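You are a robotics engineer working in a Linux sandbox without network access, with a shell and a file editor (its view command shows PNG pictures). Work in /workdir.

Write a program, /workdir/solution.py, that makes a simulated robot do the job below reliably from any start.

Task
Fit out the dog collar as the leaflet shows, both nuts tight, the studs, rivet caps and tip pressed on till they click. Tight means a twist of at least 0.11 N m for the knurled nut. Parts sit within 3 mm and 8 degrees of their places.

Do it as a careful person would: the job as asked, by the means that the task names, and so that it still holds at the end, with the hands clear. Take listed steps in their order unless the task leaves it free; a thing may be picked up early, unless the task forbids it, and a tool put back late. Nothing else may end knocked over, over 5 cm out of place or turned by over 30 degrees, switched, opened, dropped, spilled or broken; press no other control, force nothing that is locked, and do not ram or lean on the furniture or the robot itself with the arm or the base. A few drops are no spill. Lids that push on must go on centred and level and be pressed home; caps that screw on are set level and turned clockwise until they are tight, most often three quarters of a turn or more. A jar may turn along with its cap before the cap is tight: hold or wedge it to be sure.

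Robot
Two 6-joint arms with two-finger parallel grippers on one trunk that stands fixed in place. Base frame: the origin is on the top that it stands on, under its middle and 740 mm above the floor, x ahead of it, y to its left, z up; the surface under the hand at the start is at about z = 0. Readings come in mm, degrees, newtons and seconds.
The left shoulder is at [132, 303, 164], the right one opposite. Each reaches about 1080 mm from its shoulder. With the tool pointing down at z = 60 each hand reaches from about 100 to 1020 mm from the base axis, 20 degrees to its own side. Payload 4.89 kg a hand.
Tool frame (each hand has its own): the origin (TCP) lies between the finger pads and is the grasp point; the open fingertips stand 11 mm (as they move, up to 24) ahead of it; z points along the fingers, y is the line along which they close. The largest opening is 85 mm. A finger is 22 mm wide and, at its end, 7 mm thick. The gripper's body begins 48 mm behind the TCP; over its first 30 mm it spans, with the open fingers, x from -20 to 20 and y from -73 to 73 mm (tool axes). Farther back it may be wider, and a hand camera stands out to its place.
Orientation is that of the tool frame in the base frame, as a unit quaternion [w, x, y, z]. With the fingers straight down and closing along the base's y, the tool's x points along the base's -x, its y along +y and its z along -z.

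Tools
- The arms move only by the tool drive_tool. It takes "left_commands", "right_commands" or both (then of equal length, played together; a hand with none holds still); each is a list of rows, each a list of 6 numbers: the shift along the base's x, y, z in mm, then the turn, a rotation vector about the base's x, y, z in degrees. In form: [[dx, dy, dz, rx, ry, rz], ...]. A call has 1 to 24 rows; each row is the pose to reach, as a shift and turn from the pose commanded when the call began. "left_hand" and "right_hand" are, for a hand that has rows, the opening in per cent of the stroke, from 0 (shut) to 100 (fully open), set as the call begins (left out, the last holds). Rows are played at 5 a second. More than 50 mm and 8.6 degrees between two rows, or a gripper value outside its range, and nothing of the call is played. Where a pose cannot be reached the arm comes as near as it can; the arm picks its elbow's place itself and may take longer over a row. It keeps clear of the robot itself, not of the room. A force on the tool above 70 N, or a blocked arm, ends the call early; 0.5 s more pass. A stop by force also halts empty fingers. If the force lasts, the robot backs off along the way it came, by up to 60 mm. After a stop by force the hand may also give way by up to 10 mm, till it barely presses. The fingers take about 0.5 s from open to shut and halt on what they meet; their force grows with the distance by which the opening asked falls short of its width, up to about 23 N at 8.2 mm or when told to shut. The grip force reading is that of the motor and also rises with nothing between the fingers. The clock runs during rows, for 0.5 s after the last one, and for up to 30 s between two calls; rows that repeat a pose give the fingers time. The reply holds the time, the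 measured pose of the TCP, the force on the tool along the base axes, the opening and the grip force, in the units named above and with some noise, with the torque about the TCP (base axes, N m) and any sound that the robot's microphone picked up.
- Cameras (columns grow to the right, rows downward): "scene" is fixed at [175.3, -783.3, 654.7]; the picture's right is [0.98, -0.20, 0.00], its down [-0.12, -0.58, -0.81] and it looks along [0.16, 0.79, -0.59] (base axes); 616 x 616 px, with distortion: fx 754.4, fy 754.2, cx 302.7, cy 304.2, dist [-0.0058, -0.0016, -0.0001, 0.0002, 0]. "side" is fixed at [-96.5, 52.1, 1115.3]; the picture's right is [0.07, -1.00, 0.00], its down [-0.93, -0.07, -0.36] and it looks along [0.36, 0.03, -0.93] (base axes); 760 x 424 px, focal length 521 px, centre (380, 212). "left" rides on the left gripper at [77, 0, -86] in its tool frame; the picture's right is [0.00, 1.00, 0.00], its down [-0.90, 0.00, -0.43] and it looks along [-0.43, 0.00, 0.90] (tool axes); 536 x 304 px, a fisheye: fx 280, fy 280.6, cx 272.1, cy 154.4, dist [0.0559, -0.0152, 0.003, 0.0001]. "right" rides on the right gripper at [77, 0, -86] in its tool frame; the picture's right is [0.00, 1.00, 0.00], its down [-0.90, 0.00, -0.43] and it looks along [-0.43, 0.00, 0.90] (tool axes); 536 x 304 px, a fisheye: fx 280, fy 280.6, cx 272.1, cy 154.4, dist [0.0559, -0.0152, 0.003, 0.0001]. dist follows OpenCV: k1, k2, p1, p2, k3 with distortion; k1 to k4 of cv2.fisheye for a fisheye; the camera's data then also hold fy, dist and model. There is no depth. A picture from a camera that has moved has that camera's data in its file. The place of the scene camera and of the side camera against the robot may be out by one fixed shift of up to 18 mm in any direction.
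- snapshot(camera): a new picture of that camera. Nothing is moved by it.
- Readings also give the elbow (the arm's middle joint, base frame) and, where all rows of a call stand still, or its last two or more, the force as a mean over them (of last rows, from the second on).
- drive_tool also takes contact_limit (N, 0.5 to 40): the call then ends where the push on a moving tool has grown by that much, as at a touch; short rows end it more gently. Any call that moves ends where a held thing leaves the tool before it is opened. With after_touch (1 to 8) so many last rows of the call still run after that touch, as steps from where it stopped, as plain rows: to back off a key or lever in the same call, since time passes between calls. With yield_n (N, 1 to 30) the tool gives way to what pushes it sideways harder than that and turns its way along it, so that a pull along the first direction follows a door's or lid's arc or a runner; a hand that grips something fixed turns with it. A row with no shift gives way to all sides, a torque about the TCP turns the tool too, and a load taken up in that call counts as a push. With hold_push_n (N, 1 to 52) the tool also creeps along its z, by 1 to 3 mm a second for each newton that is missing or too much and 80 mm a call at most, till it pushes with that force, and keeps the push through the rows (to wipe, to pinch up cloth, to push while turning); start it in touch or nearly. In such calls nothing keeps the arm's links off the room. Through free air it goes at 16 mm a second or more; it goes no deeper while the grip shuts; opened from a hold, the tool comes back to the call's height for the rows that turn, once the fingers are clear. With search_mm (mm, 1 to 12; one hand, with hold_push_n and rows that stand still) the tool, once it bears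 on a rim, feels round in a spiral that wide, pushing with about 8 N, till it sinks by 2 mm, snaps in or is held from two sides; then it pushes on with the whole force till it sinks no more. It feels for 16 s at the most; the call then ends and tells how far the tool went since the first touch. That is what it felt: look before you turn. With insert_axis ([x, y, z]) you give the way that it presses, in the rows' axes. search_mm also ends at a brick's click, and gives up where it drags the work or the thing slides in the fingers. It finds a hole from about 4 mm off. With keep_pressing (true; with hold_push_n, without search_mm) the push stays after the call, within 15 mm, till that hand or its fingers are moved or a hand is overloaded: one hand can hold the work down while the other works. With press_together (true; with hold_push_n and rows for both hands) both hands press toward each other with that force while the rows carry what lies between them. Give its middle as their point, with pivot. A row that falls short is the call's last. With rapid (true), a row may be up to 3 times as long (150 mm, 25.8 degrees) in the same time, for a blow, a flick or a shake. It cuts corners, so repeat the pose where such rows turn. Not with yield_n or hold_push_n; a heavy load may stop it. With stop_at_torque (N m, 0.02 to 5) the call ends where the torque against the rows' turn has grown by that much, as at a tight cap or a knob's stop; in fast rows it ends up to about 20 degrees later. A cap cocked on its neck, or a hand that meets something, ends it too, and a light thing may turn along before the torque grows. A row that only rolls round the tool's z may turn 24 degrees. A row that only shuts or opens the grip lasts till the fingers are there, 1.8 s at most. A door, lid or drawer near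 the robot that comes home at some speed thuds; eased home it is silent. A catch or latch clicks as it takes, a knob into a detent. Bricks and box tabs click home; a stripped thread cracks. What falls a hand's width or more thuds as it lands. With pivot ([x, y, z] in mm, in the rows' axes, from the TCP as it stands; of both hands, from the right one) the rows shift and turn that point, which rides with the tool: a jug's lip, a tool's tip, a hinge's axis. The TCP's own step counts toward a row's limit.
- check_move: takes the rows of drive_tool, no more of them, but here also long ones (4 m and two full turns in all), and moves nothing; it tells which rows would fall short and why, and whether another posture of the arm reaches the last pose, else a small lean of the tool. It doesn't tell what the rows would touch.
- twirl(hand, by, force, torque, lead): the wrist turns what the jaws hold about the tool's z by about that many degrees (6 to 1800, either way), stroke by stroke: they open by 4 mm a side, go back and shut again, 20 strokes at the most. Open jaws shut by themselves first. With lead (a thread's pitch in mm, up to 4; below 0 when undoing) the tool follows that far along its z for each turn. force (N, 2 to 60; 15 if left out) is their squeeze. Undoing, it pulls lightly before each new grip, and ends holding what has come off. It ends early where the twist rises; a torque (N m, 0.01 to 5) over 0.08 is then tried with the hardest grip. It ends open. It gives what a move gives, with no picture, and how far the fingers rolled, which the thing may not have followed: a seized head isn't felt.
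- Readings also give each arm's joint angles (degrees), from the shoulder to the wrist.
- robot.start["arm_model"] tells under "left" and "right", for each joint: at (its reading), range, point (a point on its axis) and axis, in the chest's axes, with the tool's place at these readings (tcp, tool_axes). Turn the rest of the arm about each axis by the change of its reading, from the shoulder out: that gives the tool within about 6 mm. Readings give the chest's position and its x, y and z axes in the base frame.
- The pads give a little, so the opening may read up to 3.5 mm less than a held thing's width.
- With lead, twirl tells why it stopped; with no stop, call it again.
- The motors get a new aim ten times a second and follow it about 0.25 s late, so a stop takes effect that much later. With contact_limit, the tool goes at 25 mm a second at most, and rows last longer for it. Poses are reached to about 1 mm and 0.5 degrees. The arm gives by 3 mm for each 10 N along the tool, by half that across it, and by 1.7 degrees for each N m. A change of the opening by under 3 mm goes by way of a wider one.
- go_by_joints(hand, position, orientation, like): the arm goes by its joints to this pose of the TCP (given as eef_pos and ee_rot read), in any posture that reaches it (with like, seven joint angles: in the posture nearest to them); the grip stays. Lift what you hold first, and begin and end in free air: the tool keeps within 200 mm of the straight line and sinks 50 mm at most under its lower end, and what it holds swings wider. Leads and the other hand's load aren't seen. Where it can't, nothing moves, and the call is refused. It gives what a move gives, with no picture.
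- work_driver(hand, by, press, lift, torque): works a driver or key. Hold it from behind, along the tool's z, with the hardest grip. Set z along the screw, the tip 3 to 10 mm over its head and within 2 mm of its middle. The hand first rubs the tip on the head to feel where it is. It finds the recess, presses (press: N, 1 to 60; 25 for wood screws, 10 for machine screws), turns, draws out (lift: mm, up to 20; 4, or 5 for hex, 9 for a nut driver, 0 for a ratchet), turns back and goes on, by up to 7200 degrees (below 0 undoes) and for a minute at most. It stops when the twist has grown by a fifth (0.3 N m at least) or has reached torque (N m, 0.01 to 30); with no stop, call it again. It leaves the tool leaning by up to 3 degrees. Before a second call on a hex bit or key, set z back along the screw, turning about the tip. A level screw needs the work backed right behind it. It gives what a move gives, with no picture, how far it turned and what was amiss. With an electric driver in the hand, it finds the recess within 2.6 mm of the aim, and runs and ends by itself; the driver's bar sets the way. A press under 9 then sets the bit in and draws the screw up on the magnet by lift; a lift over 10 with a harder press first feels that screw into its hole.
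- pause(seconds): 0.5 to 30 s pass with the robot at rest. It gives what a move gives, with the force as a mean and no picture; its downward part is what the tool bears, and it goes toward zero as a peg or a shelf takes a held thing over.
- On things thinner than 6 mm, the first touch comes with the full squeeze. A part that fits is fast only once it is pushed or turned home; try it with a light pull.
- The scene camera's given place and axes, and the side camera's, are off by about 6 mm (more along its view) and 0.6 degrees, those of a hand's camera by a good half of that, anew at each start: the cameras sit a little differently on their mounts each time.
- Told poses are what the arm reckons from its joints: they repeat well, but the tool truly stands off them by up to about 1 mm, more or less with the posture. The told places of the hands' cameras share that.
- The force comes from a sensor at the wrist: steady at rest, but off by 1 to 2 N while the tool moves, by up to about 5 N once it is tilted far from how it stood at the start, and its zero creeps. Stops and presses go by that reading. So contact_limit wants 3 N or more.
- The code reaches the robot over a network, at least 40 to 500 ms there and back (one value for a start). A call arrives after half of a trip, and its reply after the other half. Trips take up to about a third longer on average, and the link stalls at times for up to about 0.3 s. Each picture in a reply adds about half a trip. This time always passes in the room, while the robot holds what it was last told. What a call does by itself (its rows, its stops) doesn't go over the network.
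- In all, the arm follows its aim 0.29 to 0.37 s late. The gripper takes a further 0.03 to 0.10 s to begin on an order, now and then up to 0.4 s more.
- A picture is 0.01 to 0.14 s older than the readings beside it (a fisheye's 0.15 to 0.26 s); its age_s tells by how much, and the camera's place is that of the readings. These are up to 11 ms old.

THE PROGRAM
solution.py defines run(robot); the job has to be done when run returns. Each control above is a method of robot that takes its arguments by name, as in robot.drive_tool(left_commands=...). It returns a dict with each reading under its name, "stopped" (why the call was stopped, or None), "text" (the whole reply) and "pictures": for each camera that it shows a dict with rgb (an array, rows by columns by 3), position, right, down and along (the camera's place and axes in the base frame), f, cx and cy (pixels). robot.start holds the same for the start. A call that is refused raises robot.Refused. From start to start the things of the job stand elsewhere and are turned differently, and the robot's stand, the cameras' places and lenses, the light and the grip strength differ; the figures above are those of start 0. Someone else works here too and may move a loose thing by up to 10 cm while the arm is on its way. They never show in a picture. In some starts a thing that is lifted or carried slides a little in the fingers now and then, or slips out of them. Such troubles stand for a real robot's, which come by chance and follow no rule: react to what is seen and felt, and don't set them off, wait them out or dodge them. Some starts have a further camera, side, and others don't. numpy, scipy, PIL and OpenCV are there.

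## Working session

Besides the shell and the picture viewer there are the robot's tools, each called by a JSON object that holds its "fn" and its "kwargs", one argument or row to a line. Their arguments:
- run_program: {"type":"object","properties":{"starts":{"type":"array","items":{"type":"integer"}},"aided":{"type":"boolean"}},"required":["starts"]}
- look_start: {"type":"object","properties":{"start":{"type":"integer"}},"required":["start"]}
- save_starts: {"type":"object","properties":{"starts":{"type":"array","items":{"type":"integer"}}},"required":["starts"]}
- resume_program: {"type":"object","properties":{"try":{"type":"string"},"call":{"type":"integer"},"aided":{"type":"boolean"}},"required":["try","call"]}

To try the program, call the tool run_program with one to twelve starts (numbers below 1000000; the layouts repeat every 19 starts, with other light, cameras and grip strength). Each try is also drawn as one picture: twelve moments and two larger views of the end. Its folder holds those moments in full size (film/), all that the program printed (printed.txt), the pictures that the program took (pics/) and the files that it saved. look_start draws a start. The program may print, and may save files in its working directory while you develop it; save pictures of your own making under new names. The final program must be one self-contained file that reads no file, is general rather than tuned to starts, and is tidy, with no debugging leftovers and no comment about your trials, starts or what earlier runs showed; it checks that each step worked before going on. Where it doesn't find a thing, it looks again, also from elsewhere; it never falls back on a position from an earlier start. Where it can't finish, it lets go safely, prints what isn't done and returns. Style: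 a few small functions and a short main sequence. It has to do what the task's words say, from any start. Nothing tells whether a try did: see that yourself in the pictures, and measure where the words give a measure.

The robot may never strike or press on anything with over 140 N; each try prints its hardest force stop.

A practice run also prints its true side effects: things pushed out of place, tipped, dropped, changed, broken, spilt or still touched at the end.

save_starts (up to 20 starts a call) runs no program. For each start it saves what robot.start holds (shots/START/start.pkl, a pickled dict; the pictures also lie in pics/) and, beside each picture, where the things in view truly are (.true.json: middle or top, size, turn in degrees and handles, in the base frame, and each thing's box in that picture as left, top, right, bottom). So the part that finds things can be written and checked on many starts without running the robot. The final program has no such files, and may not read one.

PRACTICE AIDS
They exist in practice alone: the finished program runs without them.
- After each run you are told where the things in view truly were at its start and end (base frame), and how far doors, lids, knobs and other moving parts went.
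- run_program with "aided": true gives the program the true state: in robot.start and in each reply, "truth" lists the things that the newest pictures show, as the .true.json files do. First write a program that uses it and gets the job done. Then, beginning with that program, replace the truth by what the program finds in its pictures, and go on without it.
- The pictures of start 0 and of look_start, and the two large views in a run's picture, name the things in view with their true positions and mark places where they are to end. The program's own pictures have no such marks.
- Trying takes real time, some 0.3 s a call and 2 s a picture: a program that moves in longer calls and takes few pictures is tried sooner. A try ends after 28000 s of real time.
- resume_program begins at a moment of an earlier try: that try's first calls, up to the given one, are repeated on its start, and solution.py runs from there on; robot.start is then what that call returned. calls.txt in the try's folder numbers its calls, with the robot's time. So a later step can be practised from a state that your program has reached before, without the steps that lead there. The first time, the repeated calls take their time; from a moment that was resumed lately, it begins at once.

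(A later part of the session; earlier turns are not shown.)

```bash
cd /workdir && cat job.py
```

```text
STEPS = [(BUCKLE, -239, 17), (RING, -129, 17), (TAB, -183, 21.5), (NUT, -205, 32), (NUT, -161, 32),
         (PLATE, 30, 17), (CAP, -2, 20), (CAP, 62, 20), (TEAL, -95, 17), (CONE, -63, 17), (RED, -31, 17),
         (RED, 91, 17), (CONE, 123, 17), (TEAL, 155, 17), (TIP, 250, 17)]
LOOKOUTS = np.array([(390, 330, 250, 0, 5), (390, 100, 250, 0, 5), (390, -150, 250, 0, 5), (390, -400, 250, 0, 5),
                     (330, -520, 250, 0, 45), (330, -310, 250, 0, 45), (320, -110, 250, 0, 42),
                     (320, 100, 250, 0, 42), (320, 300, 250, 0, 42)], float)
# Heights that a part may lie at, and how far from the strap's middle line:
# the table, the floor of the parts rest, its blocks or the jig, the strap.
FLOORS = {0: (34, np.inf), 5: (34, np.inf), 13: (14, np.inf), 19: (0, 26)}
COLUMNS = ((0, 0), (60, 420), (60, -420))
PLAN = np.dstack(np.meshgrid(np.arange(0.0, 640, 2), np.arange(-640.0, 640, 2), 3.0))
CARRY = 72.0
YAWS = (-115, 145)
THREAD = 0.8
TIGHT = 0.12
ATTEMPTS = 10
SURE = 3.0


def apart(pose, other):
    return np.hypot(pose[0] - other[0], pose[1] - other[1])


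def lift(z):
    return np.array([0, 0, z, 0, 0])


def spin(degrees):
    return np.array([0, 0, 0, degrees, 0])


@dataclass(eq=False)
class Lead:
    """A place where a part was seen."""
    score: float
    kind: Kind
    pose: np.ndarray


@dataclass
class Hold:
    """How a part sits in the hand."""
    kind: Kind
    width: float
    offset: np.ndarray  # its origin in the tool frame
    turn: float         # its yaw less the tool's
    level: float        # the tool's pitch at which it is level, or as near to that as the hand can lean
    tumbled: bool

    def tool_pose(self, origin, yaw, lean=0.0):
        pitch = self.level + lean * np.cos(np.radians(self.turn))
        return np.r_[origin[:3] - attitude(yaw, pitch) @ self.offset, yaw, pitch]


class Bench:
    """The hand at work, the strap with what is fitted to it, and what was seen on the table."""

    def __init__(self, hand):
        self.hand, self.attempt, self.tries = hand, 0, 0
        self.strap, self.model = np.array([390.0, 0, 0, -90, 0]), list(STRAP)
        self.surveyed, self.bare, self.leads, self.missed = [], None, [], []

    def route(self, pose):
        """A way over the table in front of the jig that keeps away from the leaflet and the robot's columns."""
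        start, end = (backed(p, max(CARRY - p[2], 0) / np.cos(np.radians(p[4]))) for p in (self.hand.aim, pose))
        beside = max(min(start[1], end[1]) - self.hand.base[1], 0)
        near = max(240, self.hand.base[0] + np.sqrt(max(265 ** 2 - beside ** 2, 0)))
        far = max(near, self.strap[0] - 60 * (abs(start[1] - end[1]) > 100))
        lane = [np.r_[np.clip(p[0], near, far), p[1:]] for p in (start, end)]
        return [start, *(lane if apart(start, end) > 60 else []), end, pose]

    def go(self, pose, width=None):
        """Move to the pose; low down behind the strap, where the leaflet stands, the hand feels its way."""
        *way, over, pose = self.route(pose)
        if over[0] > self.strap[0] + 50 and over[2] < 200:
            stopped = self.hand.glide(way, width) or self.hand.glide([over, pose], contact_limit=10)
        else:
            stopped = self.hand.glide([*way, over, pose], width)
        if stopped or np.linalg.norm((self.hand.pose - pose)[:3]) > 8:
            raise Mishap(stopped or "the arm fell short")

    def look_from(self, pose, width=None):
        self.go(pose, width)
        return self.hand.look()

    def unfitted(self, view):
        """The view without the small parts that are fitted, so that none is taken for a loose one."""
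        for solid in self.model[len(STRAP):]:
            if np.ptp(solid, axis=0).max() < 20:
                view.hide(place(solid, self.strap))
        return view

    @property
    def variation(self):
        """0, 1 or -1: further tries look and approach from other sides."""
        return (self.tries + 1) % 3 - 1

    def along(self, pose):
        """The place in the strap's own frame."""
        return (pose[..., :3] - self.strap[:3]) @ frame(self.strap[3])

    def floors(self, pose):
        """The heights that a part may lie at in this place."""
        u, v, _ = self.along(pose)
        return [z for z, (inner, outer) in FLOORS.items() if inner <= np.hypot(max(abs(u) - 250, 0), v) < outer]

    def on_strap(self, pose):
        return min(self.floors(pose)) > 15

    def misses(self, pose):
        """The tool poses at which the fingers have failed to get the part at this place."""
        return [grasp for part, grasp in self.missed if apart(part, pose) < 20]

    def settled(self, kind, pose):
        """Whether the part seems to lie level, on the table or on its rest."""
        floor = pose[2] - kind.stand
        return not self.misses(pose) and (floor == 0 or floor == kind.floor and self.along(pose)[1] < -65)

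    def spot(self, u, z, strap=None):
        strap = self.strap if strap is None else strap
        return np.r_[place(np.array([u, 0, z]), strap), strap[3], 0]

    def strap_in(self, view, kind, part):
        """The strap's pose in a close view that also shows this part."""
        view.hide(place(np.vstack(kind.solids), part))
        strap, share = align([view], self.model, self.strap, [1.5, 1.5, 1, 0.2, 0.1])
        note("STRAP", share, (strap - self.strap))  # dev
        return strap if share > 0.4 else self.strap


def find_strap(view):
    """The strap's rough pose in a picture from high up, and how well the picture bears it out."""
    fits = [align([view], STRAP, pose * (1, 1, 0, 1, 1), [20, 20, 10, 3, 0], (6, 4, 3, 2))
            for _, pose in sightings([view], [view.focus], 350, JIG, 12)]
    pose, share = max(fits, key=lambda fit: fit[1])
    return np.r_[pose[:2], 0, nearest(pose[3], 0), 0], share


def calibrate(bench, far):
    """Fit the strap's place and the camera's mount to far views and to near views from three sides."""
    near = [bench.look_from(np.r_[bench.spot(-150, CARRY)[:3], yaw, 0]) for yaw in (0, -90, 90)]
    mount, spread, fits = bench.hand.camera.mount, [8, 8, 0, 1, 0], []
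    rough, _ = align(far + near[:1], STRAP, bench.strap, spread, (6, 4, 3), [0, 0, 6, 0.4, 0.4, 0.4])
    first = mount.copy()
    for shift in product((0, -7, 7), repeat=2):
        mount[:] = first + np.r_[shift, 0, 0, 0, 0]
        guess = rough + np.r_[near[0].told_axes[:2, :2] @ shift, 0, 0, 0]
        fits.append((*align(near, STRAP, guess, spread, (12, 9, 7, 5, 3, 2), [4, 4, 3, 0.2, 0.2, 0.2]), mount.copy()))
    strap, share, mount[:] = max(fits, key=lambda fit: fit[1])
    bench.strap, _ = align(far + near, STRAP, strap, spread, (3, 2, 1.5, 1.5), [4, 4, 6, 0.4, 0.4, 0.4])
    note("CALIB", bench.strap, share, mount)  # dev
    return share > 0.57


def identify(views, middles, reach, kinds, floor=None):
    """Leads for parts of these kinds; of several at one place only the best is kept."""
    leads = []
    for kind in kinds:
        found = sightings(views, middles, reach, kind, kind.stand + (kind.floor if floor is None else floor))
        for score, pose in found:
            again = [other for other, where in found if apart(pose, where) < 5][1:] or [0.5 * score]
            leads.append(Lead(0.7 * score + 0.3 * again[0] if len(views) > 1 else score, kind, pose))
    kept = []
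    for lead in sorted(leads, key=lambda lead: -lead.score):
        if all(apart(lead.pose, other.pose) > max(lead.kind.radius, other.kind.radius, 12) * 0.8 for other in kept):
            kept.append(lead)
    return kept


def lookalikes(kind):
    return [other for other in PARTS if abs(other.radius - kind.radius) < 5]


def guises(kind):
    """What a part may be taken for: a stone that has tumbled shows mostly steel."""
    return [kind, CONE] if kind in STONES else [kind]


def allowed(bench, pose, was_bare):
    """Whether a part of this job may be sought at this place: not on the robot, the other job or the leaflet."""
    (u, v, _), x, y = bench.along(pose), PLAN[..., 0], PLAN[..., 1]
    way = (x > bench.strap[0] + 50) & (x < pose[0] + 10) & (abs(y - pose[1]) < 40)
    behind_cards = v > 230 or np.sum(bench.bare[way] < 0) > 500
    on_robot = min(apart(pose, column) for column in COLUMNS) < 70
    return not (behind_cards or on_robot) and (was_bare or -440 < u < 600)


def remember(bench, lead):
    """Keep a lead, unless there is a better one of its kind at that place."""
    same = [old for old in bench.leads if old.kind is lead.kind and np.linalg.norm((old.pose - lead.pose)[:3]) < 4.9]
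    bench.leads = [old for old in bench.leads if old not in same] + [max(same + [lead], key=lambda lead: lead.score)]


def note_parts(bench, views, kinds):
    """Remember the parts that the views show where this job's parts are laid out."""
    for lead in identify(views, [view.focus for view in views], 270, kinds):
        u, v, _ = bench.along(lead.pose)
        misplaced = abs(u) < 315 and abs(v) < 40 or v > 40 and lead.kind.floor
        if lead.score > lead.kind.least and not misplaced and allowed(bench, lead.pose, False):
            remember(bench, lead)


def bare_table(view):
    """For each place of the plan, a value over 0 if the view shows bare table there."""
    return view.sample(view.free * (view.materials["table"] - 0.4), view.project(PLAN))


def survey(bench):
    """Find the strap, calibrate the camera on it and look over the table for the parts."""
    for y in (20, -200, 220):
        bench.hand.camera.mount[:] = 0
        high = bench.look_from(np.array([390, y, HIGH, 0, 10]), 85)
        bench.strap, share = find_strap(high)
        if share > 0.66:
            views = [bench.look_from(pose) for pose in LOOKOUTS]
            if calibrate(bench, [high] + views[:4]):
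                bench.surveyed, bench.bare = list(zip(LOOKOUTS, views)), sum(map(bare_table, views))
                note_parts(bench, views, PARTS)
                for lead in [l for l in bench.leads if l.score > l.kind.least]: note("LEAD", lead.kind.name, lead.score, lead.pose, true(lead.pose))  # dev
                return
    raise Mishap("the strap was not found")


def note_changes(bench, kind, view, earlier):
    """Remember where a part of this kind may have come to lie since the survey."""
    view.keep_changes(earlier)
    for floor in FLOORS:
        for score, pose in sightings([view], [view.focus], 300, kind, floor + kind.stand, 3):
            bare = bench.bare[apart(PLAN.T, pose).T < 8] > 0
            was_bare = bare.all() and pose[0] > 0
            possible = was_bare or floor in bench.floors(pose) and bench.along(pose)[1] < 55
            if score > 0.12 and possible and (not was_bare if floor else bare.any()) and allowed(bench, pose, was_bare):
                remember(bench, Lead(score, kind, pose))
    note("AGAIN", [f"{l.score:.2f} {l.pose[:3].round()}" for l in sorted(bench.leads, key=lambda l: -l.score) if l.kind is kind][:4])  # dev


def leads_for(bench, kind):
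    """Yield places to try for a part. One that is lost is sought near its last place, among the changes, then anew."""
    def remembered(least, last=None):
        def worth(lead):
            return lead.score * (1 if last is None or apart(lead.pose, last) < 120 else 0.4)

        while leads := [lead for lead in bench.leads if lead.kind is kind and worth(lead) > least]:
            best = max(leads, key=worth)
            bench.leads = [lead for lead in bench.leads if lead is not best]
            yield best.pose

    def look_round(shift, last):
        for lookout, earlier in sorted(bench.surveyed, key=lambda pair: apart(last, pair[1].focus)):
            with suppress(Mishap):
                bench.go(lookout + (0, shift, 0, 0, 0), 85)
            view = bench.unfitted(bench.hand.look())
            if shift:
                note_parts(bench, [view], lookalikes(kind))
            elif apart(view.eye, earlier.eye) < 6:
                fresh = bare_table(view)
                note_changes(bench, kind, view, earlier)
                bench.bare = np.where(fresh > 0.3, np.maximum(fresh, bench.bare), bench.bare)
            yield from remembered(kind.least + 0.08, None if shift else last)
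        yield from islice(remembered(0, last), 8)

    if not bench.attempt:
        yield from islice(remembered(kind.least), 1)
    yield from remembered(1)
    last_place = bench.hand.aim
    yield from look_round(0, last_place)
    yield from look_round(70 * bench.variation or -35, last_place)


def locate(view, kind, guess):
    """The pose of a part that lies the right way up much as guessed, and how well the view bears it out."""
    yaws = list(guess[3] + np.arange(-12, 13, 2)) if kind.period else None
    score, pose = sightings([view], [guess], 12, kind, guess[2], 1, yaws)[0]
    if kind.colour == "wire":
        return pose, score
    fits = [align([view], kind.solids, pose + np.r_[shift * view.tool_axes[:2, 0], 0, 0, 0],
                  [2, 2, 0, 4 * bool(kind.period), 0]) for shift in (0, -3, 3)]
    return max(fits, key=lambda fit: fit[1])


def recognise(bench, view, kind, guess):
    """The rough pose of the thing near the guess, unless it looks more like another part."""
    floor, reach = guess[2] - kind.stand, 20 if kind.period else 12
    if kind.period:
        scores = {z: sightings([view], [guess], reach, kind, z + kind.stand, 1)[0][0] for z in bench.floors(guess)}
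        note("FLOORS", floor, {z: round(float(s), 2) for z, s in scores.items()})  # dev
        floor = max(scores, key=lambda z: scores[z] * (1.25 if z == floor and bench.settled(kind, guess) else 1))
    rivals = guises(kind) if floor > 10 and not kind.period else lookalikes(kind)
    for lead in identify([view], [guess], reach, rivals, floor):
        if lead.kind in guises(kind) and lead.score > lead.kind.least / 2:
            pose, share = locate(view, lead.kind, lead.pose)
            note("LOCATE", kind.name, share, pose, true(pose))  # dev
            return pose
    raise Mishap(f"no {kind.name} is there")


def examine(view, kind, rough):
    """The part's exact pose from close up; the pitch of a round part that has tumbled is its tilt."""
    if kind.period:
        pose, share = locate(view, kind, rough)
        found = share > (0.28 if kind.colour == "wire" else 0.36) and apart(rough, pose) < 6
    else:
        _, middle = max((sightings([view], [rough], 12, guise, rough[2], 1)[0] for guise in guises(kind)), key=lambda seen: seen[0])
        score, share, pose = max(postures(view, kind, middle, (0, 90, 118, 140, 180)), key=lambda fit: fit[0])
        least, off = (0.44, 6) if tumbled(pose) else (0.36, 2.5)
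        is_cone = tumbled(pose) and kind in STONES and max(fit[0] for fit in postures(view, CONE, middle, (0,))) > score
        found = share > least and apart(rough, pose) < off and not is_cone
    note("LOCATE", kind.name, share, pose, true(pose))  # dev
    if not found:
        raise Mishap(f"no {kind.name} is there")
    return pose


def tumbled(pose):
    return pose[4] > 45
< truncated lines 316-386 >
...  return [grip for grip in options if YAWS[0] <= grip.yaw <= YAWS[1]]


def plan_grip(bench, kind, pose, view=None):
    """The simplest grip that the arm reaches, that the camera can watch and that leaves room for the fingers."""
    hand, behind, settled = bench.hand, pose[0] > bench.strap[0], bench.settled(kind, pose)
    room = crowding(bench, view, kind, pose) if view and not (settled and pose[2] > kind.stand) else lambda *_: 0

    def cost(grip):
        upright = replace(grip, tilt=0).pose(kind, pose)
        askew = 0.1 * abs(upright[3] - 30 * bench.variation) if behind else 0.02 * abs(upright[3] - 75 * bench.variation)
        failed = sum(apart(old, upright) < 6 and abs(nearest(old[3] - upright[3], 0, 180)) < 10 for old in bench.misses(pose))
        unusual = grip.width if kind.colour == "wire" and not settled else 40 * (grip.width != kind.width)
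        return 300 * room(upright, grip.width) + 50 * failed + askew + grip.tilt + abs(grip.aside) + unusual

    for grip in sorted(grips(kind, pose, (0,) if behind else (0, 15, 25, 35, 45)), key=cost):
        grasp = grip.pose(kind, pose)
        eye = backed(grasp, 95)[:3] + attitude(*grasp[3:]) @ hand.camera.place
        way = bench.route(backed(grasp, 95)) + [backed(grasp, -12), grasp + lift(15), backed(grasp + lift(15), 45)]
        if apart(backed(grasp, 260), hand.base) > 225 and apart(eye, COLUMNS[0]) > 90 and hand.reaches(way):
            note("PLAN", grasp, f"w{grip.width} a{grip.aside} t{grip.tilt} cost", cost(grip))  # dev
            return grip
    raise Mishap(f"the {kind.name} is out of reach")


def approach(bench, kind, guess):
    """Bring the open fingers over the part near the guess, looking twice; returns its pose and a grip for it."""
    hand = bench.hand
    hand.grip(kind.width + MARGIN)
    view = bench.look_from(backed(plan_grip(bench, kind, guess).pose(kind, guess), 95))
    rough = recognise(bench, bench.unfitted(view), kind, guess)
    grip = plan_grip(bench, kind, rough, view)
    bench.go(backed(grip.pose(kind, rough), 95), 85 if grip.pinches else grip.width + MARGIN)
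    if hand.glide([backed(grip.pose(kind, rough), 28)], mm=5, contact_limit=8):
        raise Mishap("something is in the way")
    pose = examine(hand.look(), kind, rough)
    if tumbled(pose):
        grip = plan_grip(bench, kind, pose, view)
        bench.go(backed(grip.pose(kind, pose), 40), grip.width + MARGIN)
    if grip.pinches:
        hand.grip(grip.width + MARGIN)
    return pose, grip


def hold_of(hand, kind, pose, grip):
    """How the part sits in this grip; leaning the hand can right a tumbled one whose top faces the camera."""
    grasp = grip.pose(kind, pose)
    offset = (pose[:3] + (0, 0, 7 * tumbled(pose)) - hand.pose[:3]) @ hand.axes
    offset[1] = (pose - grasp)[:3] @ attitude(*grasp[3:])[:, 1]
    turn = nearest(pose[3] - grasp[3], 0) if kind.period or tumbled(pose) else 0
    if tumbled(pose) and grip.width == kind.width:
        return Hold(kind, grip.width, offset, 180, 52, True)
    return Hold(kind, grip.width, offset, turn, grip.tilt, tumbled(pose))


def pick(bench, kind, pose, grip):
    """Take up the part under the hand; tells whether it can be seated in that grip."""
    hand, grasp, settled = bench.hand, grip.pose(kind, pose), bench.settled(kind, pose)
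    way = [backed(grasp, 24), backed(grasp, 4), grasp]
    if kind.period and (not settled or pose[2] == 0):
        lowest = 17.5 if bench.on_strap(pose) and not grip.pinches else -5
        way[-1] = np.r_[grasp[:2], finger_length(grip.width) + lowest, grasp[3:]]
    touched = hand.glide(way, mm=4, contact_limit=5)
    hindered = hand.pose[2] > grasp[2] + 2
    if touched or not hindered:
        hand.grip(max(grip.width - 14, 0) if kind.period else 0)
        hand.hold = hold_of(hand, kind, pose, grip)
        exact = -3.5 < hand.width - grip.width < 1.5 and not hindered and not tumbled(pose)
        held = max(grip.width - 10, 0.4) < hand.width < grip.width + 8 if kind.period else hand.width > 7
        if held and not hand.glide([hand.aim + lift(15)], mm=5, contact_limit=8):
            bench.leads, bench.missed = [lead for lead in bench.leads if apart(lead.pose, pose) > kind.radius + 5], []
            return exact and settled and grip.suits(kind)
        hand.let_go()
    if touched and kind in (TAB, PLATE) and not bench.on_strap(pose):
        pose = drag_clear(bench, kind, pose)
    worth_another_try = len(bench.misses(pose)) < (4 if kind.period else bool(touched))
    bench.missed.append((pose, grasp))
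    bench.leads.append(Lead(SURE if worth_another_try else 0.25, kind, np.r_[pose[:4], kind.lean]))
    raise Mishap(f"the {kind.name} was missed")


def open_table(bench):
    """For each place of the plan, how far the bare table reaches round it."""
    return 2 * cv2.distanceTransform(np.uint8(bench.bare > 0), cv2.DIST_L2, 5)


def drag_clear(bench, kind, pose):
    """Draw a long part that the fingers cannot get round to where the table is more open; returns its new pose."""
    hand, lengths, ways = bench.hand, np.arange(0, 200, 4)[:, None], circle(1)
    paths = pose[:2] + lengths[..., None] * (ways @ frame(pose[3])[:2, :2].T)
    room = cv2.remap(open_table(bench), np.float32(paths - PLAN[0, 0, :2]) / 2, None, cv2.INTER_LINEAR)
    sideways, side = abs(ways[:, 1]), np.sign(pose[0] - bench.strap[0])
    passable = ((room > room[0] - 3) | (sideways < 0.1)) & (paths[..., 0] > min(pose[0] - 1, 130))
    passable &= (side * (paths[..., 0] - bench.strap[0]) > 10) & (paths[..., 0] < max(pose[0] + 10, bench.strap[0] + 60))
    worth = np.minimum(room, 40) * np.cumprod(passable, axis=0) - 0.05 * lengths * (1 + 2 * sideways)
    goal = paths[8:].reshape(-1, 2)[worth[8:].argmax()]
    top = np.r_[pose[:2], finger_length(0), hand.aim[3], 0]
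    bench.go(top + lift(36))
    hand.grip(0)
    lower(hand, top, 0, 3)
    hand.glide([np.r_[goal, hand.aim[2:]]], mm=4, hold_push_n=4, contact_limit=12)
    hand.glide([hand.aim + lift(25)], mm=10)
    note("DRAGGED", pose, goal, hand.aim)  # dev
    return np.r_[hand.aim[:2], kind.stand, pose[3:]]


def free_places(bench, hold):
    """Yield poses for the held part on the bare table in front of the strap, roomy ones near the hand first."""
    kind, x, y = hold.kind, PLAN[..., 0], PLAN[..., 1]
    room = open_table(bench) * (x > 160) * (x < bench.strap[0]) * (np.hypot(x, y) > 185)
    room *= (abs(y) < 330) & (np.hypot(x - 60, abs(y) - 420) > 280)
    needed = max(kind.radius + 10, kind.width / 2 + 24, 50 * hold.tumbled)
    worth = np.minimum(room, needed) - 0.02 * apart(PLAN.T, bench.hand.aim).T
    for _ in range(20):
        pose = np.r_[PLAN.reshape(-1, 3)[worth.argmax(), :2], kind.stand, hold.turn, kind.lean]
        note("ROOM", room.ravel()[worth.argmax()], pose)  # dev
        yield pose
        worth[apart(PLAN.T, pose).T < 35] = -np.inf


def put_down(bench):
    """Set the held part where it is easily taken up, a tumbled one with its top toward the robot."""
    hand, hold, kind = bench.hand, bench.hand.hold, bench.hand.hold.kind
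    yaw = np.clip(nearest(180 - hold.turn, 15), *YAWS) * hold.tumbled
    for part in free_places(bench, hold):
        pose = hold.tool_pose(part + lift(7 * hold.tumbled), yaw, kind.lean)
        with suppress(Mishap):
            if hand.reaches(bench.route(pose)) and plan_grip(bench, kind, part).suits(kind):
                break
    bench.go(pose + lift(22))
    depth = 2 if hold.tumbled else 12
    if lower(hand, pose, depth, 3) > 4:
        lower(hand, pose, depth, 3)
    hand.let_go()
    bench.leads.append(Lead(SURE, kind, part))


def fetch(bench, kind):
    """Find a part of this kind and take it up in a grip that suits its seat."""
    if bench.hand.hold:
        put_down(bench)
    for bench.tries, guess in enumerate(islice(leads_for(bench, kind), 16), bench.attempt):
        try:
            pose, grip = approach(bench, kind, guess)
        except Mishap as mishap:  # dev
            note("PICK FAILED", mishap, guess)  # dev
            continue  # dev
        except Mishap:
            continue
        if pick(bench, kind, pose, grip):
            return
        put_down(bench)
    raise Mishap(f"no {kind.name} could be taken up")


def held_pose(view, hold, yaw, slack):
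    """Where the picture shows the held part, unless it has slid too far in the fingers."""
    kind, loose = hold.kind, bool(hold.kind.period)
    due = np.r_[view.tcp + view.tool_axes @ hold.offset, yaw + hold.turn, 0]
    fits = [align([view], kind.solids, due + np.r_[shift * view.tool_axes[:, 0], 0, 0], [1.5, 1.5, 0, loose, 3 * loose])
            for shift in (0, 2.5, -2.5, 5)]
    pose, share = max(fits, key=lambda fit: fit[1] - 0.05 * apart(fit[0], due))
    note("HELD", kind.name, "fit", share, (pose - due)[:3] @ view.tool_axes, pose[4], [f[1] for f in fits], due, true(due))  # dev
    if share < 0.3 or apart(pose, due) > 1.8 + slack or abs(pose[4]) > 4 + slack:
        raise Mishap(f"the {kind.name} has slid in the fingers")
    return (pose + due) / 2


def aim_at_seat(bench, u, z):
    """Carry the part over its seat; returns the tool pose that seats it, from one picture of both."""
    hold, kind = bench.hand.hold, bench.hand.hold.kind
    yaw = YAWS[1] - 10 if kind is NUT else 90
    if kind.period:
        yaw = nearest(bench.strap[3] - hold.turn, np.clip(bench.hand.aim[3], -10, 10), kind.period)
    view = bench.look_from(hold.tool_pose(bench.spot(u, 42), yaw))
    part = held_pose(view, hold, yaw, 0.3 * bench.attempt)
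    return np.r_[view.tcp + (bench.spot(u, z, bench.strap_in(view, kind, part)) - part)[:3], yaw, hold.level]


def lower(hand, pose, depth, force):
    """Go down to this depth under the pose or till the part bears; returns how high over the pose that is."""
    hand.glide([pose + lift(-depth)], mm=1.3, contact_limit=force)
    note("LOWERED", force, hand.pose - pose, hand.clicked)  # dev
    return hand.pose[2] - pose[2]


def regrip(hand, pose):
    hand.grip(NUT.width + 8)
    hand.glide([np.r_[hand.aim[:3], pose[3:]], pose], degrees=23)
    hand.grip(0)


def wring(hand, pose):
    """Twist the nut slowly, and on while the fingers slip; tells whether the twist got high enough."""
    regrip(hand, pose)
    reached = hand.glide([hand.aim - spin(120)], degrees=6, stop_at_torque=TIGHT)
    note("WRING", bool(reached), hand.pose[3] - pose[3], true(hand.pose))  # dev
    hand.glide([hand.aim - spin(50)], degrees=6)
    return reached


def tighten(hand):
    """Turn the nut down stroke by stroke; tells whether it got tight."""
    top = hand.aim
    for stroke in range(16):
        pose = top + lift(-THREAD * min(stroke * 250 / 360, 6))
        if stroke:
            regrip(hand, pose)
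        stopped = hand.glide([hand.aim - spin(250)], degrees=23, stop_at_torque=0.13)
        note("STROKE", stroke, bool(stopped), true(hand.pose))  # dev
        if (stopped or stroke >= 8) and wring(hand, pose) and wring(hand, pose):
            return True
    print("A nut does not show the twist that is asked for.")
    return False


def press_on_top(hand, kind, seat, force):
    """Press the part home with the shut fingers."""
    pose = np.r_[seat[:3], hand.aim[3], 0] + lift(np.vstack(kind.solids)[:, 2].max() + finger_length(0))
    hand.glide([pose + lift(12)], mm=10)
    hand.grip(0)
    lower(hand, pose, force / 2, force)
    hand.glide([pose + lift(12)], mm=6)


def slip_on(hand, kind, pose):
    """Lower the part and, where it catches, feel round for its seat; tells whether it went on."""
    if lower(hand, pose, 1.5, 4) < 3 or (caught := lower(hand, pose, 1.5, 4)) < 3:
        return True
    if kind.colour != "wire":
        hand.glide([hand.aim], hold_push_n=14 if kind is TIP else 8, search_mm=2.5)
        note("SEARCHED", hand.pose - pose, hand.clicked)  # dev
    left = hand.pose[2] - pose[2]
    return hand.clicked or left < 3.5 or kind is TIP and left < caught - 1.3


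def seat(bench, u, z):
    """Set the held part on its seat and let go; tells whether it has clicked home or is screwed tight."""
    hand, kind = bench.hand, bench.hand.hold.kind
    pose = aim_at_seat(bench, u, z)
    hand.clicked = False
    hand.glide([np.r_[pose[:2], hand.aim[2], pose[3:]], pose + lift(min(12, 40 - z))], mm=4)
    if not slip_on(hand, kind, pose):
        raise Mishap(f"the {kind.name} does not go on")
    if kind.snaps and not hand.clicked:
        lower(hand, pose, 5, 11)
    tight = kind is NUT and tighten(hand)
    hand.let_go()
    for force in (22, 35):
        if kind.snaps and not hand.clicked:
            press_on_top(hand, kind, bench.spot(u, z), force)
    return hand.clicked if kind.snaps else tight


def inspect(bench, kind, u, z, fast):
    """Check in a picture that a part which is not fast lies in its place; add the part to the strap's model."""
    view = bench.look_from(backed(bench.hand.aim, 28))
    due = bench.spot(u, z - 6 * THREAD * (kind is NUT))
    if kind.colour == "wire":
        pose, share = locate(view, kind, due)
    else:
        pose, share = align([view], kind.solids, due, [1.5, 1.5, 0, 2 * bool(kind.period), 0], (4, 3, 2, 1.5))
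    due = bench.spot(u, due[2], bench.strap_in(view, kind, pose))
    note("SEATED", kind.name, fast, share, (pose - due)[[0, 1, 3]], due, true(due))  # dev
    placed = share > 0.4 and apart(pose, due) < (1.5 if kind is NUT else 2.5) and abs(pose[3] - due[3]) < 7
    if not fast and not placed:
        bench.leads.append(Lead(SURE, kind, np.r_[pose[:2], z, pose[3:]]))
        raise Mishap(f"the {kind.name} is not in its place")
    if kind.snaps and not fast:
        print(f"The {kind.name} is in its place, but no click was heard.")
    bench.model += [place(solid, np.r_[bench.along(pose), pose[3] - bench.strap[3], 0]) for solid in kind.solids]


def fit(bench, kind, u, z):
    """Fetch a part, seat it and check it, with further attempts where that goes wrong."""
    for bench.attempt in range(ATTEMPTS):
        try:
            note("=====", kind.name, u)  # dev
            fetch(bench, kind)
            return inspect(bench, kind, u, z, seat(bench, u, z))
        except Mishap as mishap:
            note("MISHAP", mishap)  # dev
            if "slipped" in str(mishap): dropped(bench, kind)  # dev
            trouble = mishap
    raise trouble


def withdraw(bench):
    """Set down what is still held and take the hand clear."""
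    with suppress(Mishap):
        if bench.hand.hold:
            put_down(bench)
    with suppress(Mishap):
        bench.go(np.array([330, 0, 250, 0, 0.0]))


def run(robot):
    bench, todo = Bench(Hand(robot, "right")), list(STEPS)
    try:
        Hand(robot, "left").park()
        bench.hand.glide([raised(bench.hand.aim, HIGH)])
        survey(bench)
        while todo:
            fit(bench, *todo[0])
            del todo[0]
    except (Mishap, robot.Refused) as trouble:
        print(f"Stopped: {trouble}. Not fitted:", ", ".join(kind.name for kind, *_ in todo))
    withdraw(bench)
```

```bash
cd /workdir && sed -n 312,390p job.py; cat motion.py
```

```text
def tumbled(pose):
    return pose[4] > 45


@dataclass
class Grip:
    """A way to take a part."""
    yaw: float                # for a flat part, counted from its own
    width: float
    aside: float = 0.0        # how far the fingers stand off their spot, along the tool's x
    tilt: float = 0.0
    shift: tuple = (0, 0, 0)  # of that spot from the usual one

    def pose(self, kind, part):
        """The tool pose for it; tilted fingers take the part near their lower corner."""
        part = part if kind.period else np.r_[part[:3], 0, 0]
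        yaw, pitch = part[3] + self.yaw, self.tilt + part[4] * np.cos(np.radians(self.yaw))
        axes = attitude(yaw, pitch)
        corner = np.sign(self.tilt) * max(0, 10 - 1.3 / np.tan(np.radians(abs(self.tilt) + 1e-3)))
        tips = place(np.add(kind.grip, self.shift), part) + corner * axes[:, 0] + frame(yaw) @ (self.aside, 0, 0)
        floor = 0 if kind.period else part[2]
        tips[2] = max(tips[2], floor + (0.9 if self.tilt else 0.3) + 11 * abs(axes[2, 0]))
        return np.r_[tips - finger_length(self.width) * axes[:, 2], yaw, pitch]

    @property
    def pinches(self):
        """Whether it takes a single bar of wire."""
        return self.width < 10

    def suits(self, kind):
        """Whether the part can be seated as it is held."""
        return kind.snaps and not kind.period or not (self.tilt or self.aside or self.width != kind.width)


# For flat parts that do not lie free: by one bar of the wire, near one end, or from any side.
SPARE_GRIPS = {BUCKLE: [Grip(90, 38.6, 15), *(Grip(0, 4.3, shift=(0, y, 0)) for y in (0, 19.7, -19.7))],
               RING: [Grip(90, 4.3, shift=(-9.2, 0, 0)), Grip(90, 8.1, shift=(19.2, 0, 0))],
               TAB: [Grip(0, TAB.width, aside) for aside in (30, -30)],
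               PLATE: [Grip(0, PLATE.width, aside) for aside in (26, -26)],
               TIP: [Grip(yaw, 42, aside, shift=(4, 0, 0)) for yaw in range(0, 180, 30) for aside in (0, 9, -9)]}


def crowding(bench, view, kind, pose):
    """A function that tells what share of the room that the fingers need at a tool pose is taken."""
    taken = np.where(view.free, 1 - view.materials["table"], 0.3).astype(np.float32)
    own = view.project(place(np.vstack(kind.solids) * (1.25, 1.25, 1.1), pose))
    cv2.fillConvexPoly(taken, np.int32(own[hull(own)]), 0)
    higher, corner = np.zeros((100, 600), np.float32), (-300, -50)
    for solid in sorted(bench.model, key=lambda solid: solid[:, 2].max()):
        obstacle = 1 if solid[:, 2].max() > pose[2] + 1 else 0.5 * bool(kind.period)
        cv2.fillConvexPoly(higher, np.int32(solid[hull(solid[:, :2]), :2] - corner), obstacle)

    def share(grasp, width):
        x, y = np.meshgrid(np.linspace(-13, 13, 15), np.linspace(2, MARGIN / 2 + 11, 10) + width / 2)
        tips = np.dstack([np.r_[x, x], np.r_[y, -y], np.full((20, 15), finger_length(width))])
        points = (tips @ attitude(*grasp[3:]).T + grasp[:3]) * (1, 1, 0) + (0, 0, 5)
        on_jig = bench.along(points)[..., :2]
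        return np.average(np.where((abs(on_jig) < (285, 48)).all(2), view.sample(higher, on_jig - corner),
                                   view.sample(taken, view.project(points)) > 0.5), weights=np.minimum(14 - abs(tips[..., 0]), 5))
    return share


def grips(kind, pose, tilts):
    """The grips for a part within the wrist's range; round ones may also be taken off their middle."""
    if kind.period:
        return [replace(grip, yaw=grip.yaw + turn, tilt=tilt) for grip in [Grip(0, kind.width), *SPARE_GRIPS[kind]]
                for turn in range(-720, 361, 180) if YAWS[0] <= pose[3] + grip.yaw + turn <= YAWS[1] for tilt in tilts]
    ways = [(0, tilt) for tilt in tilts] + [(aside, 0) for aside in (4, -4, 7, -7)]
    options = [Grip(yaw, kind.width + 8 * tumbled(pose), *way) for yaw in range(-105, YAWS[1], 15) for way in ways]
    if tumbled(pose) and len(tilts) > 1:
        turns = range(-540, 541, 30 if pose[4] == 180 else 360)
        options += [Grip(pose[3] + turn, kind.width, 0, tilt) for turn in turns for tilt in (-25, 0, 15)]
    return [grip for grip in options if YAWS[0] <= grip.yaw <= YAWS[1]]


def plan_grip(bench, kind, pose, view=None):
    """The simplest grip that the arm reaches, that the camera can watch and that leaves room for the fingers."""
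HIGH = 340.0
MARGIN = 9.0


class Mishap(Exception):
    """A step did not go as planned."""


def attitude(yaw, pitch=0.0):
    """Tool axes with the fingers down, pitched about their closing line, then turned about z."""
    return frame(yaw, 180 + pitch)


def raised(pose, z):
    return np.r_[pose[:2], max(pose[2], z), pose[3:]]


def backed(pose, distance):
    """The tool pose drawn back along the fingers."""
    return np.r_[pose[:3] - distance * attitude(*pose[3:])[:, 2], pose[3:]]


class Hand:
    """One arm. A pose is (x, y, z, yaw, pitch), with the yaw counted through whole turns."""

    def __init__(self, robot, side):
        self.robot, self.side = robot, side
        self.sign = 1 if side == "left" else -1
        self.base = np.array(robot.start["arm_model"][side]["point"][0][:2])
        self.hold, self.clicked = None, False
        self.read(robot.start)
        self.camera = Camera(robot.start["pictures"][side], self.pose[:3], self.axes)
        self.aim, self.aim_axes = self.pose, self.axes

    def read(self, reply):
        self.axes = Rotation.from_quat(np.roll(reply[self.side + "_ee_rot"], -1)).as_matrix()
        joints = reply[self.side + "_joint angles"]
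        yaw = nearest(np.degrees(np.arctan2(-self.axes[0, 1], self.axes[1, 1])), self.sign * (joints[6] - joints[0]))
        pitch = np.degrees(np.arctan2(self.axes[2, 0], -self.axes[2, 2]))
        self.pose = np.r_[reply[self.side + "_eef_pos"], yaw, pitch]
        self.width = reply[self.side + "_width"]
        self.clicked = self.clicked or "heard: snap" in reply.get("text", "")
        return reply

    def steps(self, way, mm, degrees):
        poses, last = [], self.aim
        for pose in np.array(way, float):
            change = pose - last
            count = np.ceil(max(np.linalg.norm(change[:3]) / mm, np.hypot(*change[3:]) / degrees) - 1e-6)
            poses += list(np.linspace(last, pose, int(count) + 1)[1:])
            last = pose
        return poses + [last]

    def rows(self, poses):
        rows = []
        for pose in poses:
            turn = Rotation.from_matrix(attitude(*pose[3:]) @ self.aim_axes.T).as_rotvec(degrees=True)
            if turn[2] * (pose[3] - self.aim[3]) < -90 ** 2:
                turn *= 1 - 360 / np.linalg.norm(turn)
            rows.append(np.round([*(pose[:3] - self.aim[:3]), *turn], 4).tolist())
        return {self.side + "_commands": rows}

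    def glide(self, way, width=None, mm=45, degrees=7.2, **options):
        """Drive through these poses in straight lines; returns why it was stopped, if it was."""
        poses = self.steps(way, mm, degrees)
        if width is not None:
            options[self.side + "_hand"] = min(100.0, width / 0.85)
        for first in range(0, len(poses), 24):
            part = poses[first:first + 24]
            reply = self.read(self.robot.drive_tool(**self.rows(part), **options))
            self.aim, self.aim_axes = part[-1], attitude(*part[-1][3:])
            if reply["stopped"] or "out of reach" in reply["text"]:
                break
        miss = np.r_[(self.pose - self.aim)[:3], 0, 0]
        self.aim = self.aim + miss * np.where(np.abs(miss) > 1.2, 1, 0.3)
        if np.abs(self.axes - self.aim_axes).max() > np.radians(1):
            self.aim, self.aim_axes = np.r_[self.aim[:3], self.pose[3:]], self.axes
        if "left the tool" in reply["text"]:
            self.hold = None
            raise Mishap("the part slipped out of the fingers")
        return reply["stopped"]

    def grip(self, width):
        self.glide([self.aim], width)

    def let_go(self):
        """Open a little and draw back from the part."""
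        hold, self.hold = self.hold, None
        self.grip(max(self.width, hold.width) + MARGIN)
        self.glide([backed(self.aim, 8), backed(self.aim, 22)], mm=7)

    def reaches(self, way):
        return "every row is in reach" in self.robot.check_move(**self.rows(self.steps(way, 1000, 60)))["text"]

    def look(self):
        return View(self.robot.snapshot(camera=self.side)["pictures"][self.side], self.camera, self.width)

    def park(self):
        """Turn the arm about its base to the back, drawn in and high."""
        self.glide([raised(self.aim, HIGH)])
        x, y = self.aim[:2] - self.base
        bearings = np.linspace(np.degrees(np.arctan2(y, x)), -128 * self.sign, 7)
        radii, heights = (np.interp(range(7), [0, 3], ends) for ends in ([np.hypot(x, y), 220], [self.aim[2], 540]))
        yaws = np.linspace(self.aim[3], -90 * self.sign, 7)
        self.glide([[*(self.base + radius * frame(bearing)[:2, 0]), z, yaw, 0]
                    for bearing, radius, z, yaw in zip(bearings, radii, heights, yaws)])
```

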